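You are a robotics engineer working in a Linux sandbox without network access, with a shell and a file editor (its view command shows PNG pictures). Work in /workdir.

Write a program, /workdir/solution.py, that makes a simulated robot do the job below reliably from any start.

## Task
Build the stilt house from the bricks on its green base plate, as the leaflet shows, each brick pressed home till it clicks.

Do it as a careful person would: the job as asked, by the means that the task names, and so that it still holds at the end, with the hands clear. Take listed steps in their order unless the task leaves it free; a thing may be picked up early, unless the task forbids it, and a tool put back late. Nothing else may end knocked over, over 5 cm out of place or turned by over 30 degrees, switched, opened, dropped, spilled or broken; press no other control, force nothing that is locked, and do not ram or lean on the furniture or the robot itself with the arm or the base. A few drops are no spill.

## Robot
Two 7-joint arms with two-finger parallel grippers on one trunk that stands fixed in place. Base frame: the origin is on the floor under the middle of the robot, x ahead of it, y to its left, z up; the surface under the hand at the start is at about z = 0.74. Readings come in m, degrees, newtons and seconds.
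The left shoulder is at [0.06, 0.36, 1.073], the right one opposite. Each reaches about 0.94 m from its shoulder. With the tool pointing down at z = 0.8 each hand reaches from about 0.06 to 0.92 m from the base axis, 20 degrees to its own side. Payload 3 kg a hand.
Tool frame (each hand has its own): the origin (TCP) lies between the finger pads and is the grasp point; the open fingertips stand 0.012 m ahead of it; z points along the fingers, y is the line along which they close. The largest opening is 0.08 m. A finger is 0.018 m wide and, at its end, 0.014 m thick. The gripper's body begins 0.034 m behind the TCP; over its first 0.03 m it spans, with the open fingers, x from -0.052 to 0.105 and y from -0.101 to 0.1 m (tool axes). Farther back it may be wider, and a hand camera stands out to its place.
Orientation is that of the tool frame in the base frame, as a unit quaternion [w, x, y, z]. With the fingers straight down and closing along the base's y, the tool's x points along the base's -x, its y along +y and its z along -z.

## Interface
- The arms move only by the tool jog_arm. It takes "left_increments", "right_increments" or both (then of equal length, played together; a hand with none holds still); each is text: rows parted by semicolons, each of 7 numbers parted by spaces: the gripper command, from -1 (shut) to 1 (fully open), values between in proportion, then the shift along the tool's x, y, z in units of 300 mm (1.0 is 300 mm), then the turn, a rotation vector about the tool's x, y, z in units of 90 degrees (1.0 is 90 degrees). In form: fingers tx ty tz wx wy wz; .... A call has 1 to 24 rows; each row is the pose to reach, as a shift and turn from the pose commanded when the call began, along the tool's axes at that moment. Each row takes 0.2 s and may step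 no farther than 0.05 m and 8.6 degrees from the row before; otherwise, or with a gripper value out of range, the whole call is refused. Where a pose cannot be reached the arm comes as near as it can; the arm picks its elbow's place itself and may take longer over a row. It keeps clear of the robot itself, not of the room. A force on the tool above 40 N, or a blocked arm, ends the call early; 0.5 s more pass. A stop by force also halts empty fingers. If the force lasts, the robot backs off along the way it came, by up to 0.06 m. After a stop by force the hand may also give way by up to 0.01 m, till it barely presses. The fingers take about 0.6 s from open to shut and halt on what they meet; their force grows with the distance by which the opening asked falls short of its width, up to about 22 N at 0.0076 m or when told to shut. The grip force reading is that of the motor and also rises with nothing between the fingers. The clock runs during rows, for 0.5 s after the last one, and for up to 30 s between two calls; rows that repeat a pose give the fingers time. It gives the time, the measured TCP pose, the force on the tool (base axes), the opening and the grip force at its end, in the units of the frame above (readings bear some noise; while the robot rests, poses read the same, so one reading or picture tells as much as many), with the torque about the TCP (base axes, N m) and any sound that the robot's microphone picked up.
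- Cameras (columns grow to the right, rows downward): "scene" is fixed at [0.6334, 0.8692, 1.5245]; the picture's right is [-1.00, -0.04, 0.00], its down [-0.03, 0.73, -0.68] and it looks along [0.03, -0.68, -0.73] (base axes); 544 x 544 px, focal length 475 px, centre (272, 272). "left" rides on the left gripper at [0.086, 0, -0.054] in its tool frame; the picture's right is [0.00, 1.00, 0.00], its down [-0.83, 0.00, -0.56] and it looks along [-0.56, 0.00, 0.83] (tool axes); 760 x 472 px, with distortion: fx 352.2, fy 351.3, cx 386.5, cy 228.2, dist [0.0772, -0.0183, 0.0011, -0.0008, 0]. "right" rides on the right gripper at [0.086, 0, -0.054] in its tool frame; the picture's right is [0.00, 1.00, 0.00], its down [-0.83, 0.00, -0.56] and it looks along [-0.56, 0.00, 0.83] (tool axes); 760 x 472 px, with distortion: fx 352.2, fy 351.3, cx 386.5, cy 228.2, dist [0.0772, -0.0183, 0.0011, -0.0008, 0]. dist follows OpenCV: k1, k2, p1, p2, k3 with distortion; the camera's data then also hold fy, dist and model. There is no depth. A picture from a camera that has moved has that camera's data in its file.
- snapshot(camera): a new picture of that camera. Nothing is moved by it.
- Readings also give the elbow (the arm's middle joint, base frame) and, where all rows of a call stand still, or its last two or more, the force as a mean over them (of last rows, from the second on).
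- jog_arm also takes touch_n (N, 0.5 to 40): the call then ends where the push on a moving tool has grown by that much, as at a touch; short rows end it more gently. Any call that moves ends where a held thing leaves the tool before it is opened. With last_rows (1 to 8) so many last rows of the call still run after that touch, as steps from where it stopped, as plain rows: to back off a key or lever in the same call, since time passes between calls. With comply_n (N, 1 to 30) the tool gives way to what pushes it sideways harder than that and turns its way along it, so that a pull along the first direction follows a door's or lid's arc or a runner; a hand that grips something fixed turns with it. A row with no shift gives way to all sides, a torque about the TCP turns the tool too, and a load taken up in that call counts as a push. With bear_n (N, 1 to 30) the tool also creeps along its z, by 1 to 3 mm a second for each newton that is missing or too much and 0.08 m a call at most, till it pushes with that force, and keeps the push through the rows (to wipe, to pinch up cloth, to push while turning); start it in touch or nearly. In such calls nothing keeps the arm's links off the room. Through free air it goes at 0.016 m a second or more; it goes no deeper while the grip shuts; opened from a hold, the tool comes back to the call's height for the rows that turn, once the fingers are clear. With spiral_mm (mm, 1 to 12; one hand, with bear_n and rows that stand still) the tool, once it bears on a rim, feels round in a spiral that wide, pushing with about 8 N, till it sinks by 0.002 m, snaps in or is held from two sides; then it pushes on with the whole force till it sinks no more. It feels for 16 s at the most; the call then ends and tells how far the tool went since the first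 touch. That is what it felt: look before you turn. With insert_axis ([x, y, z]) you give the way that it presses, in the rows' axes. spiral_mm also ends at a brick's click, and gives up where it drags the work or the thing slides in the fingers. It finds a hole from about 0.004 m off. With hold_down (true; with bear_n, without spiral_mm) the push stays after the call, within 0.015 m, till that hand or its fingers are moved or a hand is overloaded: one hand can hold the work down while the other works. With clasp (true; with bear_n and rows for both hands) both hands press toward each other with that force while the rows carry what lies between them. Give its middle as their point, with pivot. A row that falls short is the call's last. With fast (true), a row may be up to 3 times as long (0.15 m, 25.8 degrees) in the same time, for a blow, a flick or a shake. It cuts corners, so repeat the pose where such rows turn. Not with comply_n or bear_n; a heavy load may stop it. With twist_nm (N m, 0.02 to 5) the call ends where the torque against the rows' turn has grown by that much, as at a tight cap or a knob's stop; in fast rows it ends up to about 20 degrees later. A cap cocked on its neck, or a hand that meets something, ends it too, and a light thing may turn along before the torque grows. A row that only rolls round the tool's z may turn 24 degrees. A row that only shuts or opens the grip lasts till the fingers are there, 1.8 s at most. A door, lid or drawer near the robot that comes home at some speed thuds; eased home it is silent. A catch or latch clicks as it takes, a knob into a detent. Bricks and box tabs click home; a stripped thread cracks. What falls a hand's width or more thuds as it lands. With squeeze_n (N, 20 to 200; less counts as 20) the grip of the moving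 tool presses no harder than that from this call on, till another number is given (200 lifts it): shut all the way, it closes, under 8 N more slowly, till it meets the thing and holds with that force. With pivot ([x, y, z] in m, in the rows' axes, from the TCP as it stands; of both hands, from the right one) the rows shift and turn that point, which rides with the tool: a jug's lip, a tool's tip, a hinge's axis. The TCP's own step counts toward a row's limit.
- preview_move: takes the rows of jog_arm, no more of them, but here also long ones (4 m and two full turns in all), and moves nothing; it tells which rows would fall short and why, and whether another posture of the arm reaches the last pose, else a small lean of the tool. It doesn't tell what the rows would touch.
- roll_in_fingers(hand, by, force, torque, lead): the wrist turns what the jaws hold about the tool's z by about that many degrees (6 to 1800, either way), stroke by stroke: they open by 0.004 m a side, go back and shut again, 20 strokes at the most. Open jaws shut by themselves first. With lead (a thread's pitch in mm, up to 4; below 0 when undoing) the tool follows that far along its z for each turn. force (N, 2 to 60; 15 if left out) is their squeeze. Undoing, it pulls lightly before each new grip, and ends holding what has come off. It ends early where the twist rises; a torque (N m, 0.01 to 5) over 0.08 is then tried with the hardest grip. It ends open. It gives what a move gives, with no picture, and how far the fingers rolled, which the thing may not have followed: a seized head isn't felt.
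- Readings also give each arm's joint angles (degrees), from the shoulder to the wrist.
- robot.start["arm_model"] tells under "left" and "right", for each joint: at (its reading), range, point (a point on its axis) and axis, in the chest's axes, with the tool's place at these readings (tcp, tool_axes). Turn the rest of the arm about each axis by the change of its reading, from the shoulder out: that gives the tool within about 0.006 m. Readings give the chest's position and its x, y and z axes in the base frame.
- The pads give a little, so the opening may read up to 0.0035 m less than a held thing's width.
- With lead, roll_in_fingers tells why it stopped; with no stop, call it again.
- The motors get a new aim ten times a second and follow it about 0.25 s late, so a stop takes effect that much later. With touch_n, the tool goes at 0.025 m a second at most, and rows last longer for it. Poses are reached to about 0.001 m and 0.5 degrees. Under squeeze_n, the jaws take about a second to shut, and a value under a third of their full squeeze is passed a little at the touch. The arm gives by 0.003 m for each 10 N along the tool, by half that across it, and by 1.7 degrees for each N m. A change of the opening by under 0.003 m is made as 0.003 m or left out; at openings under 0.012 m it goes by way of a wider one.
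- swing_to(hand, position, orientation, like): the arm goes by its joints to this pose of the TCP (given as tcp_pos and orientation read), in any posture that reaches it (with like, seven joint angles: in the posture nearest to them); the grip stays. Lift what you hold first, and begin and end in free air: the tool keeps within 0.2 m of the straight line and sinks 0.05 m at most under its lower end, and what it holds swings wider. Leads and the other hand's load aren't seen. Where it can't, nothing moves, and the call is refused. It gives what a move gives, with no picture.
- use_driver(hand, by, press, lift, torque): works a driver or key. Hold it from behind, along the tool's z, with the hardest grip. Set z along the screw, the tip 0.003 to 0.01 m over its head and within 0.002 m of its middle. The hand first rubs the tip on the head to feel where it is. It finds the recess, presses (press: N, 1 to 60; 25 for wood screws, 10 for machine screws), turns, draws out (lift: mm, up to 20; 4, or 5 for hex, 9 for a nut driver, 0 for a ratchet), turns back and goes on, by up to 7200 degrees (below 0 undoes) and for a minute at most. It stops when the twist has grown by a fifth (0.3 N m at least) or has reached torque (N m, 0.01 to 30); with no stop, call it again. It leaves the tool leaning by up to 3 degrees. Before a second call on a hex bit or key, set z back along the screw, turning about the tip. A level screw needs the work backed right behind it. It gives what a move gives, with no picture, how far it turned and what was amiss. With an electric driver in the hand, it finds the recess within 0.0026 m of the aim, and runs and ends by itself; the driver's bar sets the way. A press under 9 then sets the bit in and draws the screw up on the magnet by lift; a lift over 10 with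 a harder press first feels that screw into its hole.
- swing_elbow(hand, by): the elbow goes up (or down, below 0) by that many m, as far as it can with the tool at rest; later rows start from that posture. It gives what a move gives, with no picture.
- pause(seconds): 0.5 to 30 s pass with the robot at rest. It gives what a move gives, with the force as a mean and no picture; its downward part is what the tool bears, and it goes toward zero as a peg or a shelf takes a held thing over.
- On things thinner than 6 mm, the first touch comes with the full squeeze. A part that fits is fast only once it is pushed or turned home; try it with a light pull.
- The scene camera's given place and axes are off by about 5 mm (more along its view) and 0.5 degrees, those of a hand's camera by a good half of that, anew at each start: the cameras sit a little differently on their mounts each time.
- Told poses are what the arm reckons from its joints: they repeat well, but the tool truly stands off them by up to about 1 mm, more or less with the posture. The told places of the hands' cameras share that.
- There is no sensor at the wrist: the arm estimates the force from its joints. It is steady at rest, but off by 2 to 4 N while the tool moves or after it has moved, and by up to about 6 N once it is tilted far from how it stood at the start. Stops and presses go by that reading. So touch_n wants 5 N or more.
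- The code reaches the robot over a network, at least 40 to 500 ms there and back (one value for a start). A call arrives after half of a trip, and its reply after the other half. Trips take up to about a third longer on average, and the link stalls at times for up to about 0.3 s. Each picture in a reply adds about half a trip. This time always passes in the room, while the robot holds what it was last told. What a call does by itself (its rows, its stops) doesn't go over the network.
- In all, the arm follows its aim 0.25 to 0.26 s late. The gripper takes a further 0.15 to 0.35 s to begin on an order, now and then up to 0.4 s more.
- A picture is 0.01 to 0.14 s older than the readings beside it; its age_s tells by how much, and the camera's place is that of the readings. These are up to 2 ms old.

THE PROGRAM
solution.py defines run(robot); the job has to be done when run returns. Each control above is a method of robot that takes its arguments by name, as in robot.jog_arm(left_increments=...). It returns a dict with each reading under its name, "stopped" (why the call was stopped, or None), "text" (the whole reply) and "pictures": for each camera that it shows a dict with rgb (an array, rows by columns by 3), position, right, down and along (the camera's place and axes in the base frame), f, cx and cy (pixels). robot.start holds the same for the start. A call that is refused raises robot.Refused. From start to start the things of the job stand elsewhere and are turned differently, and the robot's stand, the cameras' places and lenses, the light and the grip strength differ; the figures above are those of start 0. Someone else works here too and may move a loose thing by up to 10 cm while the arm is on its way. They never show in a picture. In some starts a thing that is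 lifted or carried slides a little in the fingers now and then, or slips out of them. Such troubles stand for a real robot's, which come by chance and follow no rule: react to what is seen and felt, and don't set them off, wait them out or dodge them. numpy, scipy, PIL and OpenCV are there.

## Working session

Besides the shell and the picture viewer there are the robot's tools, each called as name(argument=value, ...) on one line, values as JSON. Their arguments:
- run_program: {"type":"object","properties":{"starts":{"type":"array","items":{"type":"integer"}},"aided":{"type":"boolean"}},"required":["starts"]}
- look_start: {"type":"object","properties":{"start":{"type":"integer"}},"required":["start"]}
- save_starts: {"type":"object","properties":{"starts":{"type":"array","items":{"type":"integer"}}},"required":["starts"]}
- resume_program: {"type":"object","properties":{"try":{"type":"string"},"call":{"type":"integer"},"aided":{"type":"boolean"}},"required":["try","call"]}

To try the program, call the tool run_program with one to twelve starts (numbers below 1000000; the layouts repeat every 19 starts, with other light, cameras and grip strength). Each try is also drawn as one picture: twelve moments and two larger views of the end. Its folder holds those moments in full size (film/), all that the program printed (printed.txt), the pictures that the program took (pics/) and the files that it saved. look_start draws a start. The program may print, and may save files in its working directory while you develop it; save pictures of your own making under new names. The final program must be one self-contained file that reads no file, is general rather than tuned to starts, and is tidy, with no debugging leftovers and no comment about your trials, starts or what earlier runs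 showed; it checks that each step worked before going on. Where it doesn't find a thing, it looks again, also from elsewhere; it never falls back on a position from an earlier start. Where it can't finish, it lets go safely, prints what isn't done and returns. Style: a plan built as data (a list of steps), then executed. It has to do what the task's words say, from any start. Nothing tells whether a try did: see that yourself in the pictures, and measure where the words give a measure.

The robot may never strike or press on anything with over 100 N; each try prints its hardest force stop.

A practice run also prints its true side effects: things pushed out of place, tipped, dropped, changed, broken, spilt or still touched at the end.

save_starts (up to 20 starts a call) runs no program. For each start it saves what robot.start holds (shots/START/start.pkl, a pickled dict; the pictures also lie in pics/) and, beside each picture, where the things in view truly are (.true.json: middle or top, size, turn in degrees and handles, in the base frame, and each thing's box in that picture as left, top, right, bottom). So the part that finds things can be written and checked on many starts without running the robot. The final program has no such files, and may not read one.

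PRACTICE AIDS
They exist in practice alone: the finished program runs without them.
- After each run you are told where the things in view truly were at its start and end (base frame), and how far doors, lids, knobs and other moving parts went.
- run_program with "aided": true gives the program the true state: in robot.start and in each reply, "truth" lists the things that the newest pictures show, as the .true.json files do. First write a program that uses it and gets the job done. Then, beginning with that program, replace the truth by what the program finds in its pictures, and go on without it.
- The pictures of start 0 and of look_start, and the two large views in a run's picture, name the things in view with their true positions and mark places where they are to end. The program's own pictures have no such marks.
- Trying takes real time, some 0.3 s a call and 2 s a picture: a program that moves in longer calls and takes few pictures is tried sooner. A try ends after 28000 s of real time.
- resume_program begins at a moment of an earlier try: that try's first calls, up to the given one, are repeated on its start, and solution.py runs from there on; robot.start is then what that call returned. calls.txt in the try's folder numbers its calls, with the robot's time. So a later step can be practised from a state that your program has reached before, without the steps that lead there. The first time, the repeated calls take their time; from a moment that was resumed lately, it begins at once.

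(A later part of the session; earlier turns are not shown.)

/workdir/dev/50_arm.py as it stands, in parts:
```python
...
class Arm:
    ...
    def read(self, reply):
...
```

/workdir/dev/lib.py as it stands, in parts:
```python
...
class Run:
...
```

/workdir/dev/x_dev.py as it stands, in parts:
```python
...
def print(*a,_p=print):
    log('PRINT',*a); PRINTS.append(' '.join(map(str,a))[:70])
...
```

```bash
cd /workdir && cat dev/70_build.py; cat dev/x_dev.py dev/x_drop.py
```

```text
# ---------------------------------------------------------------- doing it

APPROACH = 0.03             # height from which the hand goes straight down, feeling its way
LINED_UP = 0.0058           # heights of a held brick over its seat: just over the studs,
SET_ON = 0.0022             # lightly on them,
HOME = 0.0017               # and as good as home
LOOKOUTS = [(0.25, -0.04), (-0.25, -0.02), (0, -0.08), (-0.3, 0.06), (-0.3, -0.12),
            (0.3, -0.12), (0.3, 0.06), (0, 0.1), (0.15, -0.03), (-0.15, -0.03)]
SLIDES = [shift(x, 0, z) @ turn(y=pitch) for x, z, pitch in
          box(np.arange(-12, 13) * 0.001, np.arange(-2, 4) * 0.002, range(-9, 10, 3))]


def fit_held(view, part, tool, in_hand):
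    """The pose of a brick between the fingers, where it may have slid; None if it isn't seen.
    A short brick's pitch shows only faintly, so a small one is not believed."""
    near = tool @ in_hand
    slid = view.search(part.alone, near, inverse(in_hand) @ np.array(SLIDES) @ in_hand)
    free = view.fit(part.alone, slid, [0.003] * 3 + [3] * 3)
    spread = [0.002, 0.002, 0.001, 0.5, 0.8 if part.form == "block" else 0.12, 2]
    fit = best_of(view.fit(part.alone, pose, spread) for pose in (near, shift(*(free.pose - near)[:3, 3]) @ near))
    if free.support > fit.support + 0.04 and abs(free.pose[:3, 0] @ near[:3, 2]) * part.half[0] > 0.0012:
        fit = free
    rounding = 0 if part.form == "block" else 0.0003    # of its edges makes it look farther off
    return shift(*rounding * tool[:3, 0]) @ fit.pose if fit.support > 0.55 else None


class Builder:
    def __init__(self, robot):
        self.robot, self.scene = robot, Scene()
        self.arms = [Arm(robot, side) for side in ("left", "right")]
        self.lost = []          # the kinds of brick that the last search didn't find

    # ---- getting about

    def cruise(self, arm, goal):
        """Goes to a pose, over whatever stands in the way."""
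        terrain, shape = Terrain(self.scene, 0.02), arm.shape()
        slack = min(0.03, arm.slack(arm.pose), arm.slack(goal)) - 1e-6
        poses = [arm.pose] + [arm.drawn_in(pose, slack) for pose in arm.between(arm.pose, goal, 0.03)]
        least = [pose[2, 3] + 0.01 - terrain.headroom(apply(pose, shape)) for pose in poses]
        least = maximum_filter1d(least, 3)
        arch = np.minimum(np.maximum.accumulate(least), np.maximum.accumulate(least[::-1])[::-1])
        arm.go(*[shift(z=max(0, z - pose[2, 3])) @ pose for pose, z in zip(poses, arch)], goal)

    def park(self, arm):
        berth = level(0.57, 0.59 * arm.outward, TABLE_HEIGHT + 0.26, -60 * arm.outward) @ DOWN
        if np.abs(arm.miss(berth)).max() > 0.02:
            self.cruise(arm, berth)
            arm.unwind()

    def travel(self, arm, goal):
        self.park(self.arms[arm is self.arms[0]])
        self.cruise(arm, goal)

    def look_at(self, point, arm=None, height=0.21, yaw=0, lean=0):
        """A picture of a point from above, or from as near to there as the arm may go."""
        arm = arm or min(self.arms, key=lambda arm: np.linalg.norm(point - arm.shoulder))
        arm.asked_opening = 0 if arm.load else FULL_OPENING
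        azimuth, terrain = arm.azimuth(shift(*point)), Terrain(self.scene, 0.02)
        pose = level(*point, azimuth / 2 + yaw) @ turn(x=lean) @ DOWN @ shift(0.05, 0, -height)
        for _ in range(40):
            if terrain.headroom(apply(pose, arm.shape())) < 0.03:
                pose = shift(*-0.008 * heading(azimuth), 0.004) @ pose
            pose = arm.drawn_in(pose, 0.04)
        self.travel(arm, pose)
        view = arm.look()
        if arm.load:
            view.blockers.append((arm.load.part, arm.pose @ arm.load.pose))
        return view

    # ---- finding things

    def find_plate(self):
        at_start = (arm.view(self.robot.start["pictures"][arm.side]) for arm in self.arms
                    if arm.reply is self.robot.start)
        around = (self.look_at(np.array([x, y, TABLE_HEIGHT]), height=0.26)
                  for x in (0.7, 0.58) for y in (0.15, 0.45, -0.15, -0.45))
        for view in itertools.chain(at_start, around):
            pose = self.scene.find_plate(view)
            if pose is not None:
                return self.scene.start_from(pose)
        raise Setback("the base plate wasn't found")

    def calibrate(self, arm):
        """Finds how the camera sits on the hand, from the plate as seen from several sides."""
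        house, sightings = self.scene.house, []
        for yaw, lean in [(-70, 0), (0, 22), (0, -22), (70, 0), (-50, 0), (20, 18), (-20, -18), (50, 0)] * 2:
            view = self.look_at(house.middle, arm, 0.18, yaw, lean)
            pose = self.scene.find_plate(view)
            if pose is None:
                continue
            if gap(pose, house.pose) > 0.02:
                sightings = []
            house.pose = pose
            sightings = sightings[-3:] + [(view.told, inverse(view.pose) @ pose)]
            if len(sightings) == 4:
                correction, pose, error = hand_eye(sightings, pose)
                if error < 0.001:
                    arm.correction = correction
                    return self.scene.start_from(pose)
        raise Setback(f"the {arm.side} camera doesn't see the plate well")

    def search(self, near=None, fallen=True):
        """Looks for the bricks that are missing: round a place first, then all over the ground."""
        scene = self.scene
        looks = [] if near is None else [(near, yaw) for yaw in (80, -80)]
        looks += [(apply(scene.frame, [x, y, 0]), 0) for x, y in LOOKOUTS]
        looks += [(scene.house.middle + [0.06, -0.06 * side, 0], 90 * side) for side in (1, -1)]
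        for point, yaw in looks:
            if scene.missing():
                scene.update(self.look_at(point, yaw=yaw), fallen)
        self.lost = scene.missing()

    def prepare(self):
        """Finds the plate, how the cameras sit, and the bricks."""
        for tries_left in (2, 1, 0):
            try:
                self.find_plate()
                for arm in self.arms:
                    self.calibrate(arm)
                self.search(fallen=False)
                return self.scene.set_area_round_kit()
            except Setback:
                if not tries_left:
                    raise

    def make_sure(self, move, view):
        """Checks in a fresh picture that the thing is where it was, with nothing in the way."""
        thing, expected, known = move.thing, move.thing.pose, set(self.scene.loose)
        seen = self.scene.update(view)
        there = self.scene.follow_house(view) if thing is self.scene.house else thing in seen
        if not there or gap(thing.pose, expected) > 0.005:
            raise Setback(f"the {thing.part.name} is not where it was")
        blockers = Terrain(self.scene, 0, thing).in_the_way(move.swept[0], clearance=-0.002)
        if blockers is None or set(blockers) - known:
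            raise Setback(f"something has come in the way of the {thing.part.name}")

    def sight(self, arm, brick, seat):
        """Sees the brick between the fingers and the house in one picture.  Returns how far the
        brick's studs are to the side of their places, and how high it is over its seat."""
        view, part = arm.look(), brick.part
        pose = fit_held(view, part, arm.pose, brick.pose)
        if pose is None:
            raise Setback(f"the {part.name} sits badly in the fingers")
        brick.pose = inverse(arm.pose) @ pose
        if not self.scene.follow_house(view, [(part, pose)]):
            raise Setback("the house is not where it was")
        off = apply(inverse(self.scene.house.pose @ seat) @ pose, part.bulk) - part.bulk
        return np.linalg.norm(off[part.bulk[:, 2] < 0.004, :2], axis=1).max(), off[:, 2].mean()

    # ---- moving loose things

    def take(self, move):
        arm, brick, hold = move.arm, move.thing, move.hold
        opening = opening_for(brick.part, hold)
        if (brick.pose @ hold)[2, 0] < -0.05:       # the camera would look along the table
            view = self.look_at(brick.middle, arm, height=0.13)
        else:
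            arm.asked_opening = opening
            self.travel(arm, shift(z=APPROACH) @ brick.pose @ hold)
            view = arm.look()
        self.make_sure(move, view)
        arm.asked_opening, tool = opening, brick.pose @ hold
        if np.abs(arm.miss(shift(z=APPROACH) @ tool)).max() > 0.01:
            self.cruise(arm, shift(z=APPROACH) @ tool)
        arm.go(shift(z=0.022) @ tool, tool, touch_n=9)
        arm.settle(tool, 0.001)
        arm.grip(0)
        self.scene.loose.remove(brick)
        if abs(arm.opening + 0.015 - opening) > (0.015 if move.action == "turn" else 0.004):
            raise Setback(f"the fingers missed the {brick.part.name}")
        arm.load = Thing(brick.part, inverse(hold))

    def put_down(self, arm, goal):
        brick, tool = arm.load, goal @ inverse(arm.load.pose)
        self.travel(arm, shift(z=APPROACH) @ tool)
        arm.move(shift(z=0.008) @ tool, touch_n=7) and arm.move(shift(z=0.0005) @ tool, step=0.003, touch_n=7)
        if arm.pose[2, 3] > tool[2, 3] + 0.016:
            raise Setback(f"something is under the {brick.part.name}")
        self.let_go(arm, 0.015 if lean_of(goal) < 4 else 0.03)
        brick.pose = goal
        if lean_of(goal) < 4:
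            self.scene.loose.append(brick)
        else:
            arm.move(shift(z=0.1) @ arm.pose)
            self.scene.update(self.look_at(brick.middle, arm, height=0.17), fallen=True)

    @staticmethod
    def let_go(arm, wider=0.015):
        arm.load = None
        arm.grip(arm.opening + wider)
        arm.move(shift(z=APPROACH) @ arm.pose)

    def drag(self, move):
        """Slides a thing over the ground under a fingertip."""
        arm, thing = move.arm, move.thing
        self.make_sure(move, self.look_at(thing.middle, arm))
        arm.asked_opening, tool = 0, thing.pose @ move.hold
        self.travel(arm, shift(z=0.008) @ tool)
        if arm.move(shift(z=-0.008) @ tool, step=0.002, touch_n=6):
            raise Setback(f"the fingertip missed the {thing.part.name}")
        way = shift(*(move.goal - thing.pose)[:2, 3])
        arm.move(*[arm.pose] * 3, way @ arm.pose, step=0.005, bear_n=7)
        arm.move(shift(z=APPROACH) @ arm.pose)
        thing.pose = way @ thing.pose
        self.scene.update(self.look_at(thing.middle, arm), fallen=True)

    # ---- building

    @staticmethod
    def press(arm, limit):
        """Presses straight down, step by step, till a little past the click; then eases off.
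        The arm gives outward under the load, so it aims a little inward."""
        start = aim = arm.pose
        inward = -0.2 * heading(arm.azimuth(start))
        for _ in range(14):
            was_home = arm.clicked
            depth = np.clip((limit - arm.force[2]) / 4000, 0.0012, 0.0015 if was_home else 0.0035)
            target = shift(*inward * depth, arm.pose[2, 3] - start[2, 3] - depth) @ start
            aim = aim @ inverse(arm.pose) @ target
            if not arm.jog(arm.between(arm.pose, target, 0.0015)):
                return
            if was_home or arm.force[2] > limit or start[2, 3] - arm.pose[2, 3] > 0.009:
                break
        arm.move(arm.pose @ inverse(aim) @ arm.pose, step=0.005)

    def set_on(self, arm, seat):
        """Sets the held brick on its studs and presses it down."""
        house, brick = self.scene.house, arm.load

        def over(height):
            tool = shift(z=height) @ house.pose @ seat @ inverse(brick.pose)
            if not arm.reaches(tool, reserve=0.4):
                raise Setback("the house is out of reach")
            return tool

        arm.clicked, aside = False, 1.0
        for attempt in range(10):
            if aside > 0.004:
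                self.travel(arm, over(APPROACH))
                aside, _ = self.sight(arm, brick, seat)
                continue
            if arm.pose[2, 3] > over(0.02)[2, 3]:
                arm.go(over(APPROACH))
            if arm.move(over(LINED_UP), touch_n=9):
                arm.settle(over(LINED_UP), 0.00035)
                arm.move(shift(z=over(SET_ON)[2, 3] - arm.pose[2, 3]) @ arm.pose, step=0.0012, touch_n=9)
            aside, height = (0, 0) if arm.clicked else self.sight(arm, brick, seat)
            if aside < 0.0006 + 0.00006 * attempt and height < LINED_UP:
                self.press(arm, limit=31 if attempt < 4 else 36)
                if arm.clicked or self.sight(arm, brick, seat)[1] < HOME:
                    return
            arm.go(shift(z=0.007) @ arm.pose)
        raise Setback(f"the {brick.part.name} doesn't go down on its studs")

    def stands_proud(self, arm, part, seat):
        """Whether a brick that was just let go is seen to stand over its seat."""
        try:
            return self.sight(arm, Thing(part, inverse(arm.pose) @ self.scene.house.pose @ seat), seat)[1] > HOME
        except Setback:
            return False

    def press_on_top(self, arm, part, seat):
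        """Presses on a brick with the shut fingers."""
        above, opening = arm.pose, arm.asked_opening
        top = summit(part, self.scene.house.pose @ seat) + [0, 0, FINGERTIP]
        tool = shift(*(top - above[:3, 3])) @ above
        arm.grip(0)
        arm.move(shift(z=0.008) @ tool)
        arm.move(shift(z=-0.004) @ tool, step=0.002, touch_n=7)
        self.press(arm, limit=36)
        arm.move(above)
        arm.grip(opening)

    def attach(self, arm, seat):
        part = arm.load.part
        self.set_on(arm, seat)
        self.let_go(arm)
        if not arm.clicked or self.stands_proud(arm, part, seat):
            self.press_on_top(arm, part, seat)
            if not arm.clicked and self.stands_proud(arm, part, seat):
                raise Setback(f"the {part.name} doesn't click home")
        self.scene.house.parts.append((part, seat))

    def make(self, move):
        if move.action == "drag":
            return self.drag(move)
        seat = inverse(self.scene.house.pose) @ move.goal
        self.take(move)
        if move.action == "attach":
            return self.attach(move.arm, seat)
        return self.put_down(move.arm, move.goal)

    def recover(self, arm):
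        """Looks at where the trouble was, and empties the hand."""
        place = np.r_[arm.pose[:2, 3], self.scene.ground]
        if arm.load:
            arm.move(shift(z=APPROACH) @ arm.pose)
        else:
            self.let_go(arm, 0 if arm.asked_opening else 0.015)
        self.scene.update(self.look_at(place, arm), fallen=not arm.load)
        self.unload(arm)
        self.search(place)

    def unload(self, arm):
        if arm.load:
            move = Planner(self.scene, self.arms).put_down(arm)
            if not move or move.blockers:
                raise Setback(f"there is no room for the {arm.load.part.name}")
            self.put_down(arm, move.goal)

    def carry_out(self, step):
        """Makes one move after another till the step's brick is on the house."""
        scene, built = self.scene, len(self.scene.house.parts)
        failures, move = [], None
        for _ in range(30):
            try:
                if move:
                    self.recover(move.arm)
                if len(scene.missing()) > len(self.lost):
                    self.search()
                move = Planner(scene, self.arms, step, failures).next_move() or self.second_thoughts(step)
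                if move is None or len(failures) > 8:
                    return False
                self.make(move)
                move = None
            except Setback as setback:
                print(f"Looking again: {setback}.")
                failures += [move] if move else []
            if len(scene.house.parts) > built:
                return True
        return False

    def second_thoughts(self, step):
        """The next move, after a fresh look at everything."""
        for x, y in LOOKOUTS[:3]:
            self.scene.update(self.look_at(apply(self.scene.frame, [x, y, 0])), fallen=True)
        self.search()
        return Planner(self.scene, self.arms, step).next_move()

    def withdraw(self):
        """Leaves both hands empty and clear of the work."""
        for action, arm in itertools.product((self.unload, self.park), self.arms):
            try:
                action(arm)
            except Setback as setback:
                print(f"While withdrawing, {setback}.")


def run(robot):
    builder, to_do = Builder(robot), list(PLAN)
    try:
        builder.prepare()
        while to_do and builder.carry_out(to_do[0]):
            to_do.pop(0)
    except Setback as setback:
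        print(f"Giving up: {setback}.")
    builder.withdraw()
    for step in to_do:
        print(f"Not done: {step}.")
    if not to_do:
        print("The stilt house is built.")
# ---- development logging (not part of the final program)
import pickle, time, traceback, copy, zlib
np.set_printoptions(precision=3, suppress=True, linewidth=220)
cv2.setNumThreads(1)
LOG=[]; CALLS=[]; STATES=[]; NOW=[0]; B=[None]
def mm(v): return np.r_[v[:3]*1000,v[3:]].round(2)
def log(*a): LOG.append(f"{len(CALLS):4d} {NOW[0]:6.1f} "+" ".join(map(str,a)))
def extra(r):
    known = ('time_s','left_','right_','chest','left joints','right joints','stops so far')
    return [l for l in r['text'].split('\n') if l and not l.startswith(known)]
def short(p): return p.colour[:2]+p.form[0]+str(len(p.studs) if p.form!='slope' else round(p.half[0]/.008))
def where(pose): return f"({pose[0,3]:.4f},{pose[1,3]:.4f},{pose[2,3]:.4f} y{yaw_of(pose):.1f} l{lean_of(pose):.1f})"
class Proxy:
    def __init__(s,robot): s.r=robot; s.start=robot.start; s.Refused=robot.Refused
    def __getattr__(s,name):
        def call(**kw):
            r=getattr(s.r,name)(**kw)
            k={a:b for a,b in r.items() if a!='pictures'}
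            k['pictures']={c:{a:b for a,b in p.items() if a!='rgb'} for c,p in r.get('pictures',{}).items()}
            CALLS.append((name,kw,k)); NOW[0]=r.get('time_s',NOW[0])
            if name!='snapshot' and (extra(r) or r['stopped']):
                side='left' if 'left_increments' in kw else 'right'
                if extra(r)!=['heard: click']: log('   !',(r['stopped'] or '').replace('the force on the tool changed by as much as was asked','TOUCH').split('; the commanded')[0],[e for e in extra(r) if str(r['stopped']) not in e],r[side+'_tcp_pos'],r[side+'_force'],r[side+'_opening'])
            return r
        return call
def spy(cls,name,after=None,before=None):
    raw=cls.__dict__[name]; static=isinstance(raw,staticmethod); f=raw.__func__ if static else raw
    def g(*a,**k):
        c=before(*a,**k) if before else None
        t=time.process_time()
        try: r=f(*a,**k)
        except Setback as e:
            if not getattr(e,'told',0): log('SETBACK in',name,e); e.told=1
            raise
        if after: after(r,c,time.process_time()-t,*a,**k)
        return r
    setattr(cls,name,staticmethod(g) if static else g)
def pack(t): return None if t is None else (t.part.name,t.pose.copy(),[(p.name,s) for p,s in t.parts])
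def keep(r,c,t,arm):
    S=B[0].scene
    STATES.append(dict(call=len(CALLS),side=arm.side,pose=arm.pose,opening=arm.opening,correction=arm.correction,load=pack(arm.load),house=pack(S.house),loose=[pack(b) for b in S.loose],ground=S.ground,frame=S.frame,corners=S.corners))
spy(Arm,'look',keep)
spy(Builder,'__init__',lambda r,c,t,b,robot:B.__setitem__(0,b))
spy(Builder,'calibrate',lambda r,c,t,b,arm:log('calibrated',arm.side,mm(to_vector(arm.correction)),where(b.scene.house.pose)))
_he=hand_eye
def hand_eye(*a):
    r=_he(*a); log('hand_eye err',round(r[2]*1000,2)); return r
spy(Scene,'update',lambda r,c,t,S,view,*a,**k:log(f'  update {t:.1f}s seen',len(r),'loose',len(S.loose),'missing',[short(p) for p in S.missing()],'new',[short(b.part)+(where(b.pose) if c and len(S.loose)-len(c)<3 else '') for b in S.loose if b not in c],'gone',[short(b.part) for b in c if b not in S.loose]),lambda S,*a,**k:list(S.loose))
spy(Builder,'make',None,lambda b,m:log('MOVE',m.action,m.arm.side,short(m.thing.part),where(m.thing.pose),'->',where(m.goal),'tilt',round(lean_of(m.thing.pose@m.hold@DOWN)),'wrist',[round(m.arm.wrist(p@m.hold)) for p in (m.thing.pose,m.goal)],'slack',[round(m.arm.slack(p@m.hold)*1000) for p in (m.thing.pose,m.goal)]))
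FITS=[]
spy(View,'fit',lambda r,c,t,*a,**k:FITS.append(round(float(r.support),2)))
def sighted(r,c,t,b,arm,brick,seat):
    rel=mm(to_vector(inverse(b.scene.house.pose@seat)@arm.pose@brick.pose))
    STATES[-1].update(seat=seat,rel=rel)
    d=(arm.pose@brick.pose-b.scene.house.pose@seat)[:3,3]@arm.pose[:3,:3]*1000
    log('  sight',short(brick.part),'rel',rel,'tool',d[:2].round(2),'aside',round(r[0]*1000,2),'dH',mm(to_vector(brick.pose@inverse(c[0])))[[0,2,4]],'dP',mm(to_vector(inverse(c[1])@b.scene.house.pose))[[0,1,2,5]],FITS[:4])
spy(Builder,'sight',sighted,lambda b,arm,brick,seat:(FITS.clear() or brick.pose,b.scene.house.pose))
def pressed(r,c,t,arm,limit):
    r=arm.clicked
    rs=[x[2] for x in CALLS[c[0]:]]; s=arm.side
    log('  press',r,' '.join(f"{x[s+'_force'][2]:.0f}{'*' if 'click' in x['text'] else ''}/{(x[s+'_tcp_pos'][2]-c[1][2,3])*1000:.1f}" for x in rs),'drift',mm(to_vector(inverse(c[1])@arm.pose)))
spy(Builder,'press',pressed,lambda arm,limit:(len(CALLS),arm.pose))
spy(Builder,'press_on_top',None,lambda *a:log('PRINT (top press)'))
_run=run
def print(*a,_p=print):
    log('PRINT',*a); PRINTS.append(' '.join(map(str,a))[:70])
PRINTS=[]
import builtins
def run(robot):
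    t0=time.time()
    try: _run(Proxy(robot))
    except Exception: log(traceback.format_exc()); builtins.print(traceback.format_exc()[-200:])
    finally:
        log('END cpu',round(time.process_time()),'built',len(B[0].scene.house.parts)-1 if B[0].scene.house else None); builtins.print(LOG[-1],len(PRINTS),PRINTS[-1:])
        open('log.txt','w').write('\n'.join(LOG)+'\n'); pickle.dump((robot.start,CALLS,STATES),open('log.pkl','wb'))

# ---- development: drop bricks on purpose, to practise the recovery
RNG=[None]; DONE=set(); DROPS=int(DROPN)
_set_on=Builder.set_on
def set_on(self,arm,seat):
    k=len(self.scene.house.parts)
    if RNG[0] is None:
        RNG[0]=np.random.default_rng(SEED+int(abs(self.scene.frame[0,3])*1e5)); DONE.update(RNG[0].permutation(np.arange(1,18))[DROPS:].tolist())
    rng=RNG[0]
    if k in DONE: return _set_on(self,arm,seat)
    DONE.add(k); S=self.scene
    goal=S.house.pose@seat@inverse(arm.load.pose); path=arm.between(arm.pose,goal,.005)
    p=path[int(len(path)*rng.uniform(.2,.93))]@turn(y=-rng.choice([0,0,25,40]))
    p=arm.drawn_in(p,.03); p=shift(z=rng.uniform(.012,.04)-Terrain(S,.02).headroom(apply(p,arm.shape())))@p
    self.travel(arm,p); part=arm.load.part; arm.load=None; arm.grip(.04); r=self.robot.pause(seconds=1.0)
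    log('DROP',short(part),where(p)); raise Setback('dropped on purpose')
Builder.set_on=set_on
def odd(r,c,t,arm):
    keep_=[(x['name'].split()[0][:2]+x['name'].split()[1][-3:],x['centre'],x['yaw'],x['tilt'],x['foot_top_z']) for x in CALLS[-1][2].get('truth') or [] if 'brick' in x['name'] and x['tilt']>3]
    if keep_!=ODD[0] and keep_: log('  TRUE',keep_)
    ODD[0]=keep_ or ODD[0]
ODD=[None]; spy(Arm,'look',odd)
```

```bash
cd /workdir && cat dev/story.py dev/lib.py dev/show.py dev/held.py dev/calls.py dev/digest.sh dev/sub.py; ls; ls -d */013* */*/013* 2>/dev/null
```

```text
import sys,re,glob
# compact story of the troubles of a run: story.py RUN [from [to]]
f=glob.glob(f'/workdir/runs/{sys.argv[1]}/log.txt')[0]; a=int(sys.argv[2]) if len(sys.argv)>2 else 0; b=int(sys.argv[3]) if len(sys.argv)>3 else 1e9
def c(s): return re.sub(r'0\.(\d{3})\d*',r'.\1',re.sub(r'([yl]-?\d+)\.\d',r'\1',s)).replace(', ',',').replace("'",'')
last=None
for l in open(f):
    m=re.match(r'\s*(\d+)\s+[\d.]+\s+(.*)',l)
    if not m: print(l.rstrip()); continue
    n,t=int(m[1]),m[2]
    if not a<=n<=b: continue
    o=None
    if t.startswith('MOVE'):
        w=t.split(); o=f"{w[1]} {w[2][0]} {w[3]}"+(' '+c(t[t.index('('):t.index(' wrist')]) if w[1]!='attach' or float(w[6][1:-1])>3 else '')
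    elif t.startswith('update'):
        new=t[t.index('new'):]
        if 'new [] gone []' not in new and ('(' in new or 'gone []' not in new): o=c(new).replace('new [] ','').replace(' gone []','')
    elif t.startswith('PRINT') and 'purpose' not in t and 'Not done' not in t: o='!! '+t[6:].replace('Looking again: ','')[:70]
    elif t.startswith(('DROP','END')): o=c(t)[:10]
    elif t.startswith('TRUE'): o=c(t)
    elif 'limit' in t or 'pop' in t or 'left the tool' in t: o=t[:90]
    if o and o!=last: print(n,o,end=' | ' if len(o)<24 else '\n'); last=o
print()
import glob, pickle, json, sys, time
for f in sorted(glob.glob('/workdir/dev/[1-8][0-9]_*.py')): exec(compile(open(f).read(), f, 'exec'))
np.set_printoptions(precision=3, suppress=True, linewidth=200)
KIND={p.name:p for p in BRICKS+[PLATE]}
def true_pose(t): return level(t['centre'][0],t['centre'][1],t['foot_top_z'][0],t['yaw'])
def mm(v): return np.r_[v[:3]*1000,v[3:]].round(2)
def draw(view, items, scale=2, gain=1.5, others=()):
    im=cv2.resize(np.clip(view.rgb[...,::-1]*gain,0,255).astype(np.uint8),None,fx=scale,fy=scale,interpolation=cv2.INTER_CUBIC)
    for parts,pose in items:
        e=view.edges(parts,pose,others)
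        for p in view.project(apply(pose,e[0])):
            cv2.circle(im,tuple(np.round(((p+.5)*scale-.5)*16).astype(int)),12,(255,255,0),-1,cv2.LINE_AA,4)
    return im
from PIL import Image
import os
class Run:
    def __init__(s,name):
        s.dir=glob.glob(f'/workdir/runs/{name}*')[0] if not os.path.isdir(f'/workdir/runs/{name}') else f'/workdir/runs/{name}'
        s.start,s.calls,s.states=pickle.load(open(s.dir+'/log.pkl','rb'))
    def state(s,call): return [x for x in s.states if x['call']<=call][-1]
    def view(s,call):
        st=s.state(call); p=dict(s.calls[st['call']-1][2]['pictures'][st['side']])
        f=sorted(glob.glob(s.dir+'/pics/*.png'),key=lambda f:int(os.path.basename(f).split('_')[0]))[3:][[x['call'] for x in s.states].index(st['call'])]
        p['rgb']=np.array(Image.open(f).convert('RGB'))
        return View(p,st['correction'],[(x,st['pose']) for x in finger_solids(st['opening'])])
    def scene(s,call):
        st=s.state(call); S=Scene()
        def un(t):
            T=Thing(KIND[t[0]],t[1]); T.parts=[(KIND[n],x) for n,x in t[2]]; return T
        S.house=un(st['house']); S.loose=[un(t) for t in st['loose']]; S.ground=st['ground']; S.frame=st['frame']; S.set_area(st['corners']); return S
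    def truth(s,call): return s.calls[s.state(call)['call']-1][2].get('truth')
def montage(ims,path='/workdir/tmp/m.png',cols=2):
    ims=list(ims)
    while len(ims)%cols: ims.append(ims[0]*0)
    cv2.imwrite(path,np.vstack([np.hstack(ims[i:i+cols]) for i in range(0,len(ims),cols)]))
def where(pose): return f"({pose[0,3]:.4f},{pose[1,3]:.4f},{pose[2,3]:.4f} y{yaw_of(pose):.1f} l{lean_of(pose):.1f})"
BGR={'red':(0,0,220),'brown':(30,60,110),'orange':(0,130,255),'yellow':(0,220,240),'white':(255,255,255),'green':(60,160,40)}
def plan_view(S,move=None,k=900):
    im=np.full((int(.6*k),int(1.2*k),3),120,np.uint8)
    def px(p): p=np.atleast_2d(p); return np.round(np.c_[(0.7-p[:,1])*k,(1.05-p[:,0])*k]).astype(np.int32)
    cv2.polylines(im,[cv2.convexHull(px(apply(S.frame,box(*S.corners.T,[0]))))],True,(200,160,90))
    for y in (.36,-.36): cv2.circle(im,tuple(px([.06,y])[0].tolist()),int(.789*k),(0,0,0))
    for part,pose in S.all_but(None): cv2.fillConvexPoly(im,cv2.convexHull(px(apply(pose,part.corners))),BGR[part.colour])
    if move:
        for p in px(move.swept[move.swept[:,2]<S.ground+.025]): im[min(max(p[1],0),im.shape[0]-1),min(max(p[0],0),im.shape[1]-1)]=(255,0,255)
    return im
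def arms_of(R):
    class Rb: start=R.start
    return [Arm(Rb,x) for x in ('left','right')]
exec(open('/workdir/dev/lib.py').read())
ims=[]
for a in sys.argv[1:]:
    if '_' in a: R=Run(a); name=a; continue
    im=R.view(int(a)).rgb[...,::-1].copy(); cv2.putText(im,f'{name} {a}',(5,20),0,.6,(0,255,255),2); ims.append(im)
montage(ims)
exec(open('/workdir/dev/lib.py').read())
ims=[]
for a in sys.argv[1:]:
    if '_' in a: R=Run(a); continue
    c=int(a); s=R.state(c); v=R.view(c); part=KIND[s['load'][0]]
    nxt=R.states[R.states.index(s)+1] if False else None
    S=R.scene(c); near=s['pose']@s['load'][1]; S.follow_house(v,[(part,near)])
    p=S.house.pose@s['seat']@from_vector(np.r_[s['rel'][:3]/1000,s['rel'][3:]])
    raw=cv2.resize(np.clip(v.rgb[...,::-1]*1.5,0,255).astype(np.uint8),None,fx=2,fy=2,interpolation=cv2.INTER_CUBIC)
    ims+=[raw[440:,500:1050],draw(v,[(part.alone,p)])[440:,500:1050]]
montage(ims)
exec(open('/workdir/dev/lib.py').read())
R=Run(sys.argv[1])
for i in range(int(sys.argv[2]),int(sys.argv[3])+1):
    n,kw,r=R.calls[i-1]
    if n!='jog_arm': print(i,n); continue
    s='left' if 'left_increments' in kw else 'right'
    print(i,r['time_s'],s[0],kw[s+'_increments'].count(';')+1,{k:v for k,v in kw.items() if 'incr' not in k},r[s+'_tcp_pos'],'F',r[s+'_force'],'op',r[s+'_opening'],np.round(r[s+'_joint angles']).astype(int),(r['stopped'] or '')[:70])
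#!/bin/bash
# notable lines of runs
for r in "$@"; do for d in /workdir/runs/$r; do echo "== $(basename $d) $(tail -1 $d/log.txt | cut -c1-60)"; grep -E "PRINT|Trace|press False|!" $d/log.txt | grep -v TOUCH | cut -c1-${W:-170}; done; done
def sub(f,*pairs):
    s=open(f).read()
    for a,b in pairs:
        assert s.count(a)==1,(f,a,s.count(a)); s=s.replace(a,b)
    open(f,'w').write(s)
def between(f,a,b,new):
    s=open(f).read(); assert s.count(a)==1,(a,s.count(a)); i=s.index(a); j=s.index(b,i+1) if b else len(s)
    open(f,'w').write(s[:i]+new+s[j:])
__pycache__
dev
dev_bak1
pics
runs
shots
solution.py
start0
tmp
runs/013_start10
runs/013_start11
runs/013_start13
runs/013_start14
runs/013_start15
runs/013_start17
```

```bash
cd /workdir && python3 dev/story.py 013_start14 | tail -70
```

```text
34 attach l brr4 | 42 DROP brr4  | 47 new [brr4(.715,.335,.740 y4 l0)]
47 attach l brr4 | 53 ! stopped in row 6 (left hand): the held thing left the tool [] [0.7519, 0.2373, 0.7884] [
53 !! the brown round brick slipped out of the fingers.
58 new [brr4(.727,.305,.739 y92 l0)]
58 attach l brr4 | 94 DROP brr4  | 100 TRUE [(brund,[.765,.441,.759],-89.0,147,[.737,.781])]
100 new [brr4(.777,.444,.744 y-147 l155)]
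100 relay r brr4 (.755,-.115,.739 y7 l0) -> (.639,.068,.740 y5 l0) tilt 0
111 attach l brr4 | 140 relay r brr4 (.696,-.166,.740 y2 l0) -> (.639,.068,.740 y5 l0) tilt 0
151 attach l brr4 | 180 relay l yeb12 (.780,.506,.739 y95 l0) -> (.723,.325,.740 y95 l0) tilt 0
183 gone [brr4] | 194 TRUE [(brund,[.763,.442,.753],-86.0,180,[.741,.765])]
198 new [brr4(.757,.440,.769 y-179 l166)]
198 relay l res2 (.681,.027,.739 y-86 l0) -> (.807,.015,.740 y-39 l0) tilt 15
209 relay r brb12 (.615,-.009,.739 y93 l0) -> (.739,-.129,.740 y95 l0) tilt 0
220 relay l res2 (.807,.015,.740 y-39 l0) -> (.830,.058,.740 y5 l0) tilt 15
231 relay l res3 (.749,.025,.739 y-82 l0) -> (.636,-.042,.740 y-174 l0) tilt 0
241 drag l grb100 (.730,.180,.740 y-84 l0) -> (.666,.070,.740 y-84 l0) tilt 15
252 relay l res3 (.658,.373,.740 y96 l0) -> (.654,.333,.740 y95 l0) tilt 0
262 relay l res3 (.650,.458,.739 y-84 l0) -> (.587,.326,.740 y-84 l0) tilt 0
273 drag l whb12 (.718,.435,.740 y95 l0) -> (.658,.435,.740 y95 l0) tilt 15
276 new [brr4(.764,.441,.762 y-169 l166)] gone [brr4]
283 drag l brr4 (.763,.442,.763 y179 l168) -> (.719,.430,.763 y179 l168) tilt 15
293 TRUE [(brund,[.744,.435,.757],-65.0,90,[.736,.778])]
293 new [brr4(.732,.429,.756 y-30 l86)] gone [brr4]
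293 turn l brr4 (.732,.429,.756 y-30 l86) -> (.772,.482,.746 y-6 l24) tilt 27
310 new [brr4(.778,.483,.740 y102 l0)]
310 attach l brr4 | 336 attach l orb12 | 365 relay l yeb12 (.628,-.138,.739 y95 l0) -> (.661,-.164,.740 y-174 l0) tilt 15
376 drag l res3 (.637,-.041,.740 y-173 l0) -> (.637,-.116,.740 y-173 l0) tilt 15
386 attach l orb12 | 394 DROP orb12 | 399 TRUE [(orsix,[0.67,-.014,.766],-93.0,38,[.741,.791])]
399 new [orb12(.673,-.014,.772 y-93 l142)]
399 turn l orb12 (.673,-.014,.772 y-93 l142) -> (.726,.213,.770 y-95 l142) tilt 0
413 new [orb12(.715,.214,.740 y87 l0)]
413 attach l orb12 | 440 attach l yeb12 | 464 drag l res3 (.639,-.114,.739 y-174 l0) -> (.624,-.088,.739 y-174 l0) tilt 15
474 attach r yeb12 | 482 ! stopped in row 8 (right hand): the held thing left the tool [] [0.6538, -0.0222, 0.8147]
482 SETBACK in make the right arm was stopped: stopped in row 8 (right hand): the held thing l
482 !! the right arm was stopped: stopped in row 8 (right hand): the held thi
483 !! the yellow two-by-six brick slipped out of the fingers.
489 TRUE [(yesix,[.648,-.033,.756],-180.0,12,[.741,.771])]
489 new [yeb12(.645,-.034,.768 y-179 l169)]
489 drag r res3 (.625,-.089,.739 y-173 l0) -> (.625,-.134,.739 y-173 l0) tilt 15
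501 drag r yeb12 (.647,-.034,.761 y-179 l157) -> (.647,-.079,.761 y-179 l157) tilt 15
507 !! the fingertip missed the yellow two-by-six brick.
513 drag r yeb12 (.645,-.034,.763 y-177 l172) -> (.656,-.078,.763 y-177 l172) tilt 15
523 drag r res3 (.626,-.133,.739 y-174 l0) -> (.653,-.160,.739 y-174 l0) tilt 15
526 new [yeb12(.664,-.072,.750 y-177 l166)] gone [yeb12]
535 new [yeb12(.665,-.068,.743 y-178 l160)]
535 relay r brb12 (.741,-.129,.739 y96 l0) -> (.766,-.127,.740 y95 l0) tilt 0
545 relay r res3 (.652,-.157,.740 y-174 l0) -> (.817,-.094,.740 y-174 l0) tilt 15
555 drag r res2 (.756,-.048,.739 y90 l0) -> (.825,.020,.739 y90 l0) tilt 25
562 ! stopped in row 14 (right hand): the force on the tool passed its limit at 49 N (the read
566 new [res2(.793,-.023,.739 y91 l0)] gone [res2]
566 drag r res2 (.793,-.023,.739 y91 l0) -> (.831,.014,.739 y91 l0) tilt 35
589 END cpu 34 | 
```

```bash
cd /workdir && python3 dev/story.py 013_start15 | tail -50; echo; grep -n "" runs/013_start14/log.txt | tail -22 | cut -c1-200; ls runs/013_start14
```

```text
181 attach l brr4 | 209 attach l orb12 | 232 relay l orb12 (.698,-.107,.749 y88 l0) -> (.628,.073,.750 y91 l0) tilt 15
239 ! stopped in row 9 (left hand): the held thing left the tool [] [0.6281, 0.0728, 0.7996] [
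239 !! the orange two-by-six brick slipped out of the fingers.
244 new [orb12(.628,.075,.750 y91 l0)]
244 attach l orb12 | 273 attach l yeb12 | 320 DROP yeb12 | 325 new [yeb12(.759,.036,.750 y5 l0)]
325 relay r res3 (.764,-.019,.749 y-86 l0) -> (.794,-.033,.750 y-133 l0) tilt 15
337 relay r res2 (.695,-.012,.750 y-90 l0) -> (.699,-.049,.750 y-88 l0) tilt 0
347 drag r yeb12 (.758,.036,.751 y5 l0) -> (.739,.004,.751 y5 l0) tilt 15
359 attach l yeb12 | 384 attach l res2 | 411 relay r res2 (.765,-.095,.750 y86 l0) -> (.725,-.021,.750 y-43 l0) tilt 0
422 attach l res2 | 432 DROP res2  | 437 new [res2(.747,-.043,.750 y-26 l0)]
437 relay l res2 (.747,-.043,.750 y-26 l0) -> (.712,-.048,.750 y-43 l0) tilt 15
448 attach l res2 | 474 attach l whb12 | 483 DROP whb12 | 488 new [whb12(.774,.270,.752 y91 l0)]
488 attach l whb12 | 543 attach l res3 | 552 DROP res3  | 557 new [res3(.844,.187,.763 y-178 l154)]
557 attach l res3 | 610 TRUE [(reree,[.789,.154,.873],90.0,4,[.859,.886])]
611 !! the red two-by-three sloped brick doesn't go down on its studs.
615 TRUE [(reree,[.739,.161,.955],172.0,4,[.941,.968])]
620 attach l res3 | 645 TRUE [(reree,[.791,.135,.848],90.0,5,[.835,.862])]
650 TRUE [(reree,[.791,.135,.848],90.0,6,[.834,.863])]
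655 TRUE [(reree,[.792,.134,.848],89.0,6,[.834,.863])]
665 TRUE [(reree,[.793,.134,.848],89.0,6,[.834,.863])]
670 TRUE [(reree,[.794,.149,.865],89.0,4,[.852,.878]),(reree,[.793,.133,.848],89.0,6,[.834,.863])]
671 !! the red two-by-three sloped brick doesn't go down on its studs.
675 TRUE [(reree,[.793,.133,.848],89.0,6,[.834,.863])]
680 attach l res3 | 688 TRUE [(reree,[.794,.117,.848],87.0,6,[.834,.863])]
688 !! the house is not where it was.
697 attach l res3 | 709 TRUE [(reree,[.795,.117,.848],87.0,6,[.834,.862])]
714 TRUE [(reree,[.796,.116,.848],87.0,6,[.834,.862])]
719 TRUE [(reree,[.796,.132,.865],87.0,5,[.851,.879]),(reree,[.796,.116,.848],87.0,6,[.834,.862])]
724 TRUE [(reree,[.796,.132,.865],86.0,4,[.852,.878]),(reree,[.796,.115,.848],87.0,6,[.834,.862])]
729 TRUE [(reree,[.798,.132,.865],87.0,6,[.851,.879]),(reree,[.797,.115,.848],87.0,6,[.834,.862])]
734 TRUE [(reree,[.797,.115,.848],87.0,6,[.834,.862])]
744 TRUE [(reree,[.797,.115,.848],87.0,5,[.834,.862])]
750 !! the red two-by-three sloped brick doesn't go down on its studs.
754 TRUE [(reree,[.748,.137,.949],171.0,11,[.933,.965]),(reree,[.797,.115,.848],87.0,5,[.834,.862])]
759 attach l res3 | 762 TRUE [(reree,[.797,.115,.848],87.0,5,[.834,.862])]
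771 TRUE [(reree,[.798,.114,.848],87.0,5,[.834,.862])]
786 TRUE [(reree,[.799,.114,.848],87.0,5,[.834,.862])]
791 TRUE [(reree,[.799,.114,.848],86.0,5,[.834,.862])]
796 TRUE [(reree,[.799,.113,.848],86.0,5,[.834,.862])]
811 TRUE [(reree,[0.8,.112,.848],86.0,5,[.834,.862]),(reree,[.801,.129,.865],86.0,6,[.851,.879])]
812 !! the red two-by-three sloped brick doesn't go down on its studs.
816 TRUE [(reree,[0.8,.112,.848],86.0,5,[.834,.862]),(reree,[0.75,.136,.951],-9.0,16,[.933,.969])]
821 attach l res3 | 824 TRUE [(reree,[0.8,.112,.848],86.0,5,[.834,.862])]
829 TRUE [(reree,[.812,.112,.848],84.0,5,[.834,.862])]
829 !! the house is not where it was.
838 attach l res3 | 846 TRUE [(reree,[.823,0.11,.848],82.0,5,[.834,.862])]
846 !! the house is not where it was.
855 drag r res3 (.795,-.035,.749 y-132 l0) -> (.769,-.061,.749 y-132 l0) tilt 25
866 relay r res3 (.667,.130,.749 y1 l0) -> (.626,.183,.750 y1 l0) tilt 15
888 END cpu 33 | 

156: 559 1302.1   update 4.9s seen 4 loose 11 missing [] new [] gone []
157: 561 1312.9    ! stopped in row 8 (right hand): TOUCH [] [0.7597, -0.0557, 0.7774] [-1.7, -1.2, -0.6] 0.0
158: 562 1316.3    ! stopped in row 14 (right hand): the force on the tool passed its limit at 49 N (the readings are from after the stop) [] [0.7916, -0.0246, 0.777] [0.0, -0.8, -1.0] 0.0096
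159: 566 1321.9   update 5.0s seen 4 loose 11 missing [] new ['res2(0.7938,-0.0230,0.7394 y91.5 l0.1)'] gone ['res2']
160: 566 1321.9 MOVE drag right res2 (0.7938,-0.0230,0.7394 y91.5 l0.1) -> (0.8310,0.0141,0.7394 y91.5 l0.1) tilt 35 wrist [100, 99] slack [76, 27]
161: 569 1334.6   update 3.0s seen 4 loose 11 missing [] new [] gone []
162: 572 1348.0    ! stopped in row 8 (right hand): TOUCH [] [0.7957, -0.0308, 0.7771] [-0.8, -1.2, 0.1] 0.0
163: 578 1361.7   update 3.3s seen 4 loose 11 missing [] new [] gone []
164: 581 1372.0   update 4.9s seen 5 loose 11 missing [] new [] gone []
165: 585 1386.2   update 4.6s seen 5 loose 11 missing [] new [] gone []
166: 588 1395.6   update 6.7s seen 5 loose 11 missing [] new [] gone []
167: 589 1409.8 PRINT Not done: yellow two-by-six brick at (2, 0) in storey 2.
168: 589 1409.8 PRINT Not done: red two-by-two sloped brick at (-2, 0) in storey 3.
169: 589 1409.8 PRINT Not done: red two-by-two sloped brick at (2, 0) in storey 3.
170: 589 1409.8 PRINT Not done: white two-by-six brick at (0, 2) in storey 3.
171: 589 1409.8 PRINT Not done: white two-by-six brick at (0, -2) in storey 3.
172: 589 1409.8 PRINT Not done: red two-by-three sloped brick at (-1.5, 2) in storey 4.
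173: 589 1409.8 PRINT Not done: red two-by-three sloped brick at (1.5, 2) in storey 4.
174: 589 1409.8 PRINT Not done: red two-by-three sloped brick at (-1.5, -2) in storey 4.
175: 589 1409.8 PRINT Not done: red two-by-three sloped brick at (1.5, -2) in storey 4.
176: 589 1409.8 PRINT Not done: brown two-by-six brick at (0, 0) in storey 5.
177: 589 1409.8 END cpu 341 built 7
calls.txt
film
film.png
log.pkl
log.txt
pics
printed.txt
solution.py
```

```bash
cd /workdir && for d in runs/0*; do n=$(grep -c "left the tool" $d/log.txt 2>/dev/null); [ "$n" != "0" ] && [ -n "$n" ] && echo $d && grep "! .*left the tool" $d/log.txt | cut -c1-220; done; ls runs
```

```text
runs/010_start0
 403  718.0    ! stopped in row 5 (left hand): the held thing left the tool [] [0.7156, 0.3191, 0.8346] [0.4, -0.6, 0.5] 0.0115
runs/010_start7
 527  805.9    ! stopped in row 11 (left hand): the held thing left the tool [] [0.6325, 0.3847, 0.8606] [-0.5, 1.3, -1.4] 0.0
runs/013_start14
  53  132.8    ! stopped in row 6 (left hand): the held thing left the tool [] [0.7519, 0.2373, 0.7884] [2.0, 0.4, -0.6] 0.0
 482 1083.5    ! stopped in row 8 (right hand): the held thing left the tool [] [0.6538, -0.0222, 0.8147] [-0.6, 0.0, -0.7] 0.0209
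runs/013_start15
 239  487.2    ! stopped in row 9 (left hand): the held thing left the tool [] [0.6281, 0.0728, 0.7996] [-1.0, 0.7, 1.3] 0.0
runs/013_start17
 332  674.7    ! stopped in row 4 (left hand): the held thing left the tool [] [0.723, 0.3823, 0.8309] [1.9, -1.1, 3.3] 0.0
002_start0
003_start0
004_start0
005_start0
006_start0
007_start12
007_start2
009_start0
009_start12
010_start0
010_start1
010_start2
010_start3
010_start4
010_start7
011_start4
012_start1
012_start2
012_start3
012_start4
012_start5
012_start6
012_start8
012_start9
013_start10
013_start11
013_start13
013_start14
013_start15
013_start17
```

```bash
cd /workdir && python3 dev/story.py 013_start17 320 | head -30; python3 dev/calls.py 013_start17 328 334; echo; python3 dev/story.py 013_start11 | tail -22; python3 dev/calls.py 013_start13 70 86
```

```text
326 new [orb12(.727,.411,.756 y174 l0)] gone [orb12]
326 attach l orb12 | 332 ! stopped in row 4 (left hand): the held thing left the tool [] [0.723, 0.3823, 0.8309] [1
332 !! the orange two-by-six brick slipped out of the fingers.
337 new [orb12(.726,.406,.756 y172 l0)]
337 attach l orb12 | 361 attach l yeb12 | 413 relay l res2 (.709,.118,.755 y-78 l0) -> (.707,.136,.756 y57 l0) tilt 15
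423 attach l res2 | 431 DROP res2  | 436 TRUE [(retwo,[.737,.282,0.81],174.0,82,[.787,.834])]
436 new [res2(.734,.270,.811 y174 l84)]
436 relay l res2 (.793,.052,.755 y98 l0) -> (.765,.065,.756 y102 l0) tilt 15
447 attach l res2 | 465 TRUE [(retwo,[.737,.282,0.81],173.0,80,[.787,.834])]
474 TRUE [(retwo,[.738,.282,0.81],176.0,82,[.786,.833])]
484 END cpu 21 | 
328 pause
329 snapshot
330 671.9 l 2 {'touch_n': 9} [0.7278, 0.4111, 0.7754] F [0.2, -1.2, 5.6] op 0.0461 [-11  46   7  97  -8  38  -6] 
331 673.5 l 3 {} [0.728, 0.4115, 0.7755] F [0.5, -0.4, 7.3] op 0.031 [-10  46   7  97  -8  37  -6] 
332 674.7 l 12 {} [0.723, 0.3823, 0.8309] F [1.9, -1.1, 3.3] op 0.0 [-12  38  10 101  -9  42 -17] stopped in row 4 (left hand): the held thing left the tool; the comman
333 676.2 l 3 {} [0.7228, 0.3823, 0.8308] F [1.4, -1.8, 3.5] op 0.0149 [-12  38  10 101  -9  41 -17] 
334 677.0 l 1 {} [0.7232, 0.3825, 0.8608] F [0.2, 0.0, 2.1] op 0.0149 [-12  35  11 101  -9  44 -17] 

187 !! the right arm was stopped: stopped in row 3 (right hand): the force on
193 new [brr4(.635,.050,.761 y-105 l82)] gone [brr4]
193 turn r brr4 (.635,.050,.761 y-105 l82) -> (.614,.041,.766 y108 l22) tilt 15
196 gone [brr4] | 196 !! the brown round brick is not where it was.
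201 new [brr4(.630,.047,.771 y-89 l89)]
201 turn r brr4 (.630,.047,.771 y-89 l89) -> (.631,.006,.766 y-88 l24) tilt 40
205 gone [brr4] | 205 !! the brown round brick is not where it was.
211 new [brr4(.629,.047,.771 y-89 l88)]
211 turn r brr4 (.629,.047,.771 y-89 l88) -> (.615,.068,.767 y138 l26) tilt 27
226 new [brr4(.613,.066,.759 y40 l0)]
226 attach r brr4 | 234 DROP brr4  | 239 TRUE [(brund,[.701,.066,.781],-165.0,10,[.765,.796])]
239 new [brr4(.701,.066,.769 y-164 l9)]
239 relay r brr4 (.701,.066,.769 y-164 l9) -> (.628,.031,.760 y179 l0) tilt 9
250 attach r brr4 | 277 attach l orb12 | 307 relay r orb12 (.692,-.149,.758 y87 l0) -> (.614,.031,.760 y89 l0) tilt 0
318 attach l orb12 | 342 attach l yeb12 | 371 relay r yeb12 (.623,-.214,.760 y89 l0) -> (.614,.031,.760 y89 l0) tilt 0
382 attach l yeb12 | 406 relay l res2 (.693,-.056,.759 y-91 l0) -> (.696,-.051,.760 y44 l0) tilt 15
417 attach l res2 | 426 DROP res2  | 431 new [res2(.770,.072,.775 y80 l52)]
431 relay r res2 (.763,-.140,.758 y84 l0) -> (.696,-.079,.760 y89 l0) tilt 0
442 attach l res2 | 443 !! the right arm fell short.
448 attach l res2 | 457 TRUE [(retwo,[.751,0.12,.814],166.0,85,[.791,.837])]
468 TRUE [(retwo,[.752,.118,.812],178.0,92,[0.79,.835])]
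490 END cpu 30 | 
70 snapshot
71 148.6 l 14 {} [0.6425, 0.537, 0.7952] F [1.3, 0.5, -1.8] op 0.0454 [  -9   35   -7  113    7   32 -104] 
72 pause
73 snapshot
74 154.1 l 2 {'touch_n': 9} [0.6425, 0.5352, 0.7632] F [1.7, 0.3, -0.9] op 0.0454 [ -11   39   -6  112    8   29 -107] 
75 155.7 l 3 {} [0.6417, 0.535, 0.7637] F [0.8, 1.7, 0.1] op 0.0304 [ -11   39   -6  112    8   29 -107] 
76 159.3 l 15 {} [0.7522, 0.1838, 0.8016] F [0.8, 1.3, -0.6] op 0.0307 [ 17  49  -3  85   4  46 -70] 
77 pause
78 snapshot
79 161.4 l 1 {} [0.7524, 0.184, 0.8006] F [-0.6, -0.3, -1.1] op 0.0307 [ 16  49  -2  85   3  46 -73] 
80 163.2 l 1 {'touch_n': 9} [0.7524, 0.1817, 0.7835] F [-0.4, 1.2, -0.2] op 0.0282 [ 17  52  -4  84   4  45 -73] stopped in row 1 (left hand): the force on the tool changed by as much
81 pause
82 snapshot
83 165.3 l 1 {} [0.7511, 0.183, 0.8123] F [1.2, 0.5, -1.6] op 0.0282 [ 17  48  -4  85   4  47 -73] 
84 168.3 l 12 {} [0.7019, 0.1891, 0.9557] F [2.5, 0.7, -1.2] op 0.0282 [ 31  28 -18  99  10  55   1] 
85 pause
86 snapshot
```

```bash
cd /workdir && awk '$1>=70 && $1<=90' runs/013_start13/log.txt | cut -c1-260; cat > tmp/a.py <<'E'
exec(open('/workdir/dev/lib.py').read())
R=Run('013_start13')
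for c in range(72,87):
    r=R.calls[c-1][2]; t=r.get('truth') or []
    print(c,r['left_tcp_pos'],r['left_opening'],r['left_finger_force'],[(x['centre'],x['tilt'],x['foot_top_z']) for x in t if ('round' in x['name'] or 'plate' in x['name']) and np.hypot(*(np.array(x['centre'])-r['left_tcp_pos'])[:2])<.06], r['text'].split('heard:')[1][:20] if 'heard:' in r['text'] else '')
E
python3 tmp/a.py
```

```text
  70  143.8   sight brr4 rel [ 0.03  0.1  -0.23 -0.04  0.06  0.04] tool [-0.1  -0.03] aside 0.11 dH [0.05 0.01 0.04] dP [-0.17  0.26  0.    0.01] [0.9, 0.89, 0.9, 0.98]
  70  143.8 MOVE attach left brr4 (0.6432,0.5361,0.7444 y6.9 l0.0) -> (0.7519,0.1840,0.7517 y7.6 l0.1) tilt 0 wrist [-55, -23] slack [188, 86]
  73  149.6   update 2.5s seen 3 loose 16 missing [] new [] gone []
  78  160.4   sight brr4 rel [ 0.38  1.24 31.22  0.18 -0.1   2.68] tool [1.24 0.46] aside 2.0 dH [ 0.74 -0.12  0.19] dP [ 0.23  0.12 -0.1  -0.02] [0.88, 0.89, 0.88, 1.0]
  80  163.2    ! stopped in row 1 (left hand): TOUCH [] [0.7524, 0.1817, 0.7835] [-0.4, 1.2, -0.2] 0.0282
  82  164.3   TRUE [('brund', [0.751, 0.184, 0.766], -83.0, 10, [0.752, 0.781])]
  82  164.3 SETBACK in sight the brown round brick sits badly in the fingers
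  82  164.3 PRINT Looking again: the brown round brick sits badly in the fingers.
  86  169.4   TRUE [('brund', [0.636, 0.197, 0.933], -6.0, 5, [0.919, 0.946]), ('brund', [0.7, 0.189, 0.938], -6.0, 10, [0.924, 0.953])]
  86  169.4   update 7.9s seen 1 loose 13 missing ['brr4', 'res2', 'res3'] new [] gone ['res3', 'res2']
  87  180.6 PRINT Looking again: the left arm fell short.
72 [0.6429, 0.5363, 0.795] 0.0454 0.0 [([0.642, 0.536, 0.757], 0, [0.746, 0.769])] Traceback (most recent call last):
  File "/workdir/tmp/a.py", line 5, in <module>
    print(c,r['left_tcp_pos'],r['left_opening'],r['left_finger_force'],[(x['centre'],x['tilt'],x['foot_top_z']) for x in t if ('round' in x['name'] or 'plate' in x['name']) and np.hypot(*(np.array(x['centre'])-r['left_tcp_pos'])[:2])<.06], r['text'].split('heard:')[1][:20] if 'heard:' in r['text'] else '')
            ~^^^^^^^^^^^^^^^^
KeyError: 'left_tcp_pos'
```

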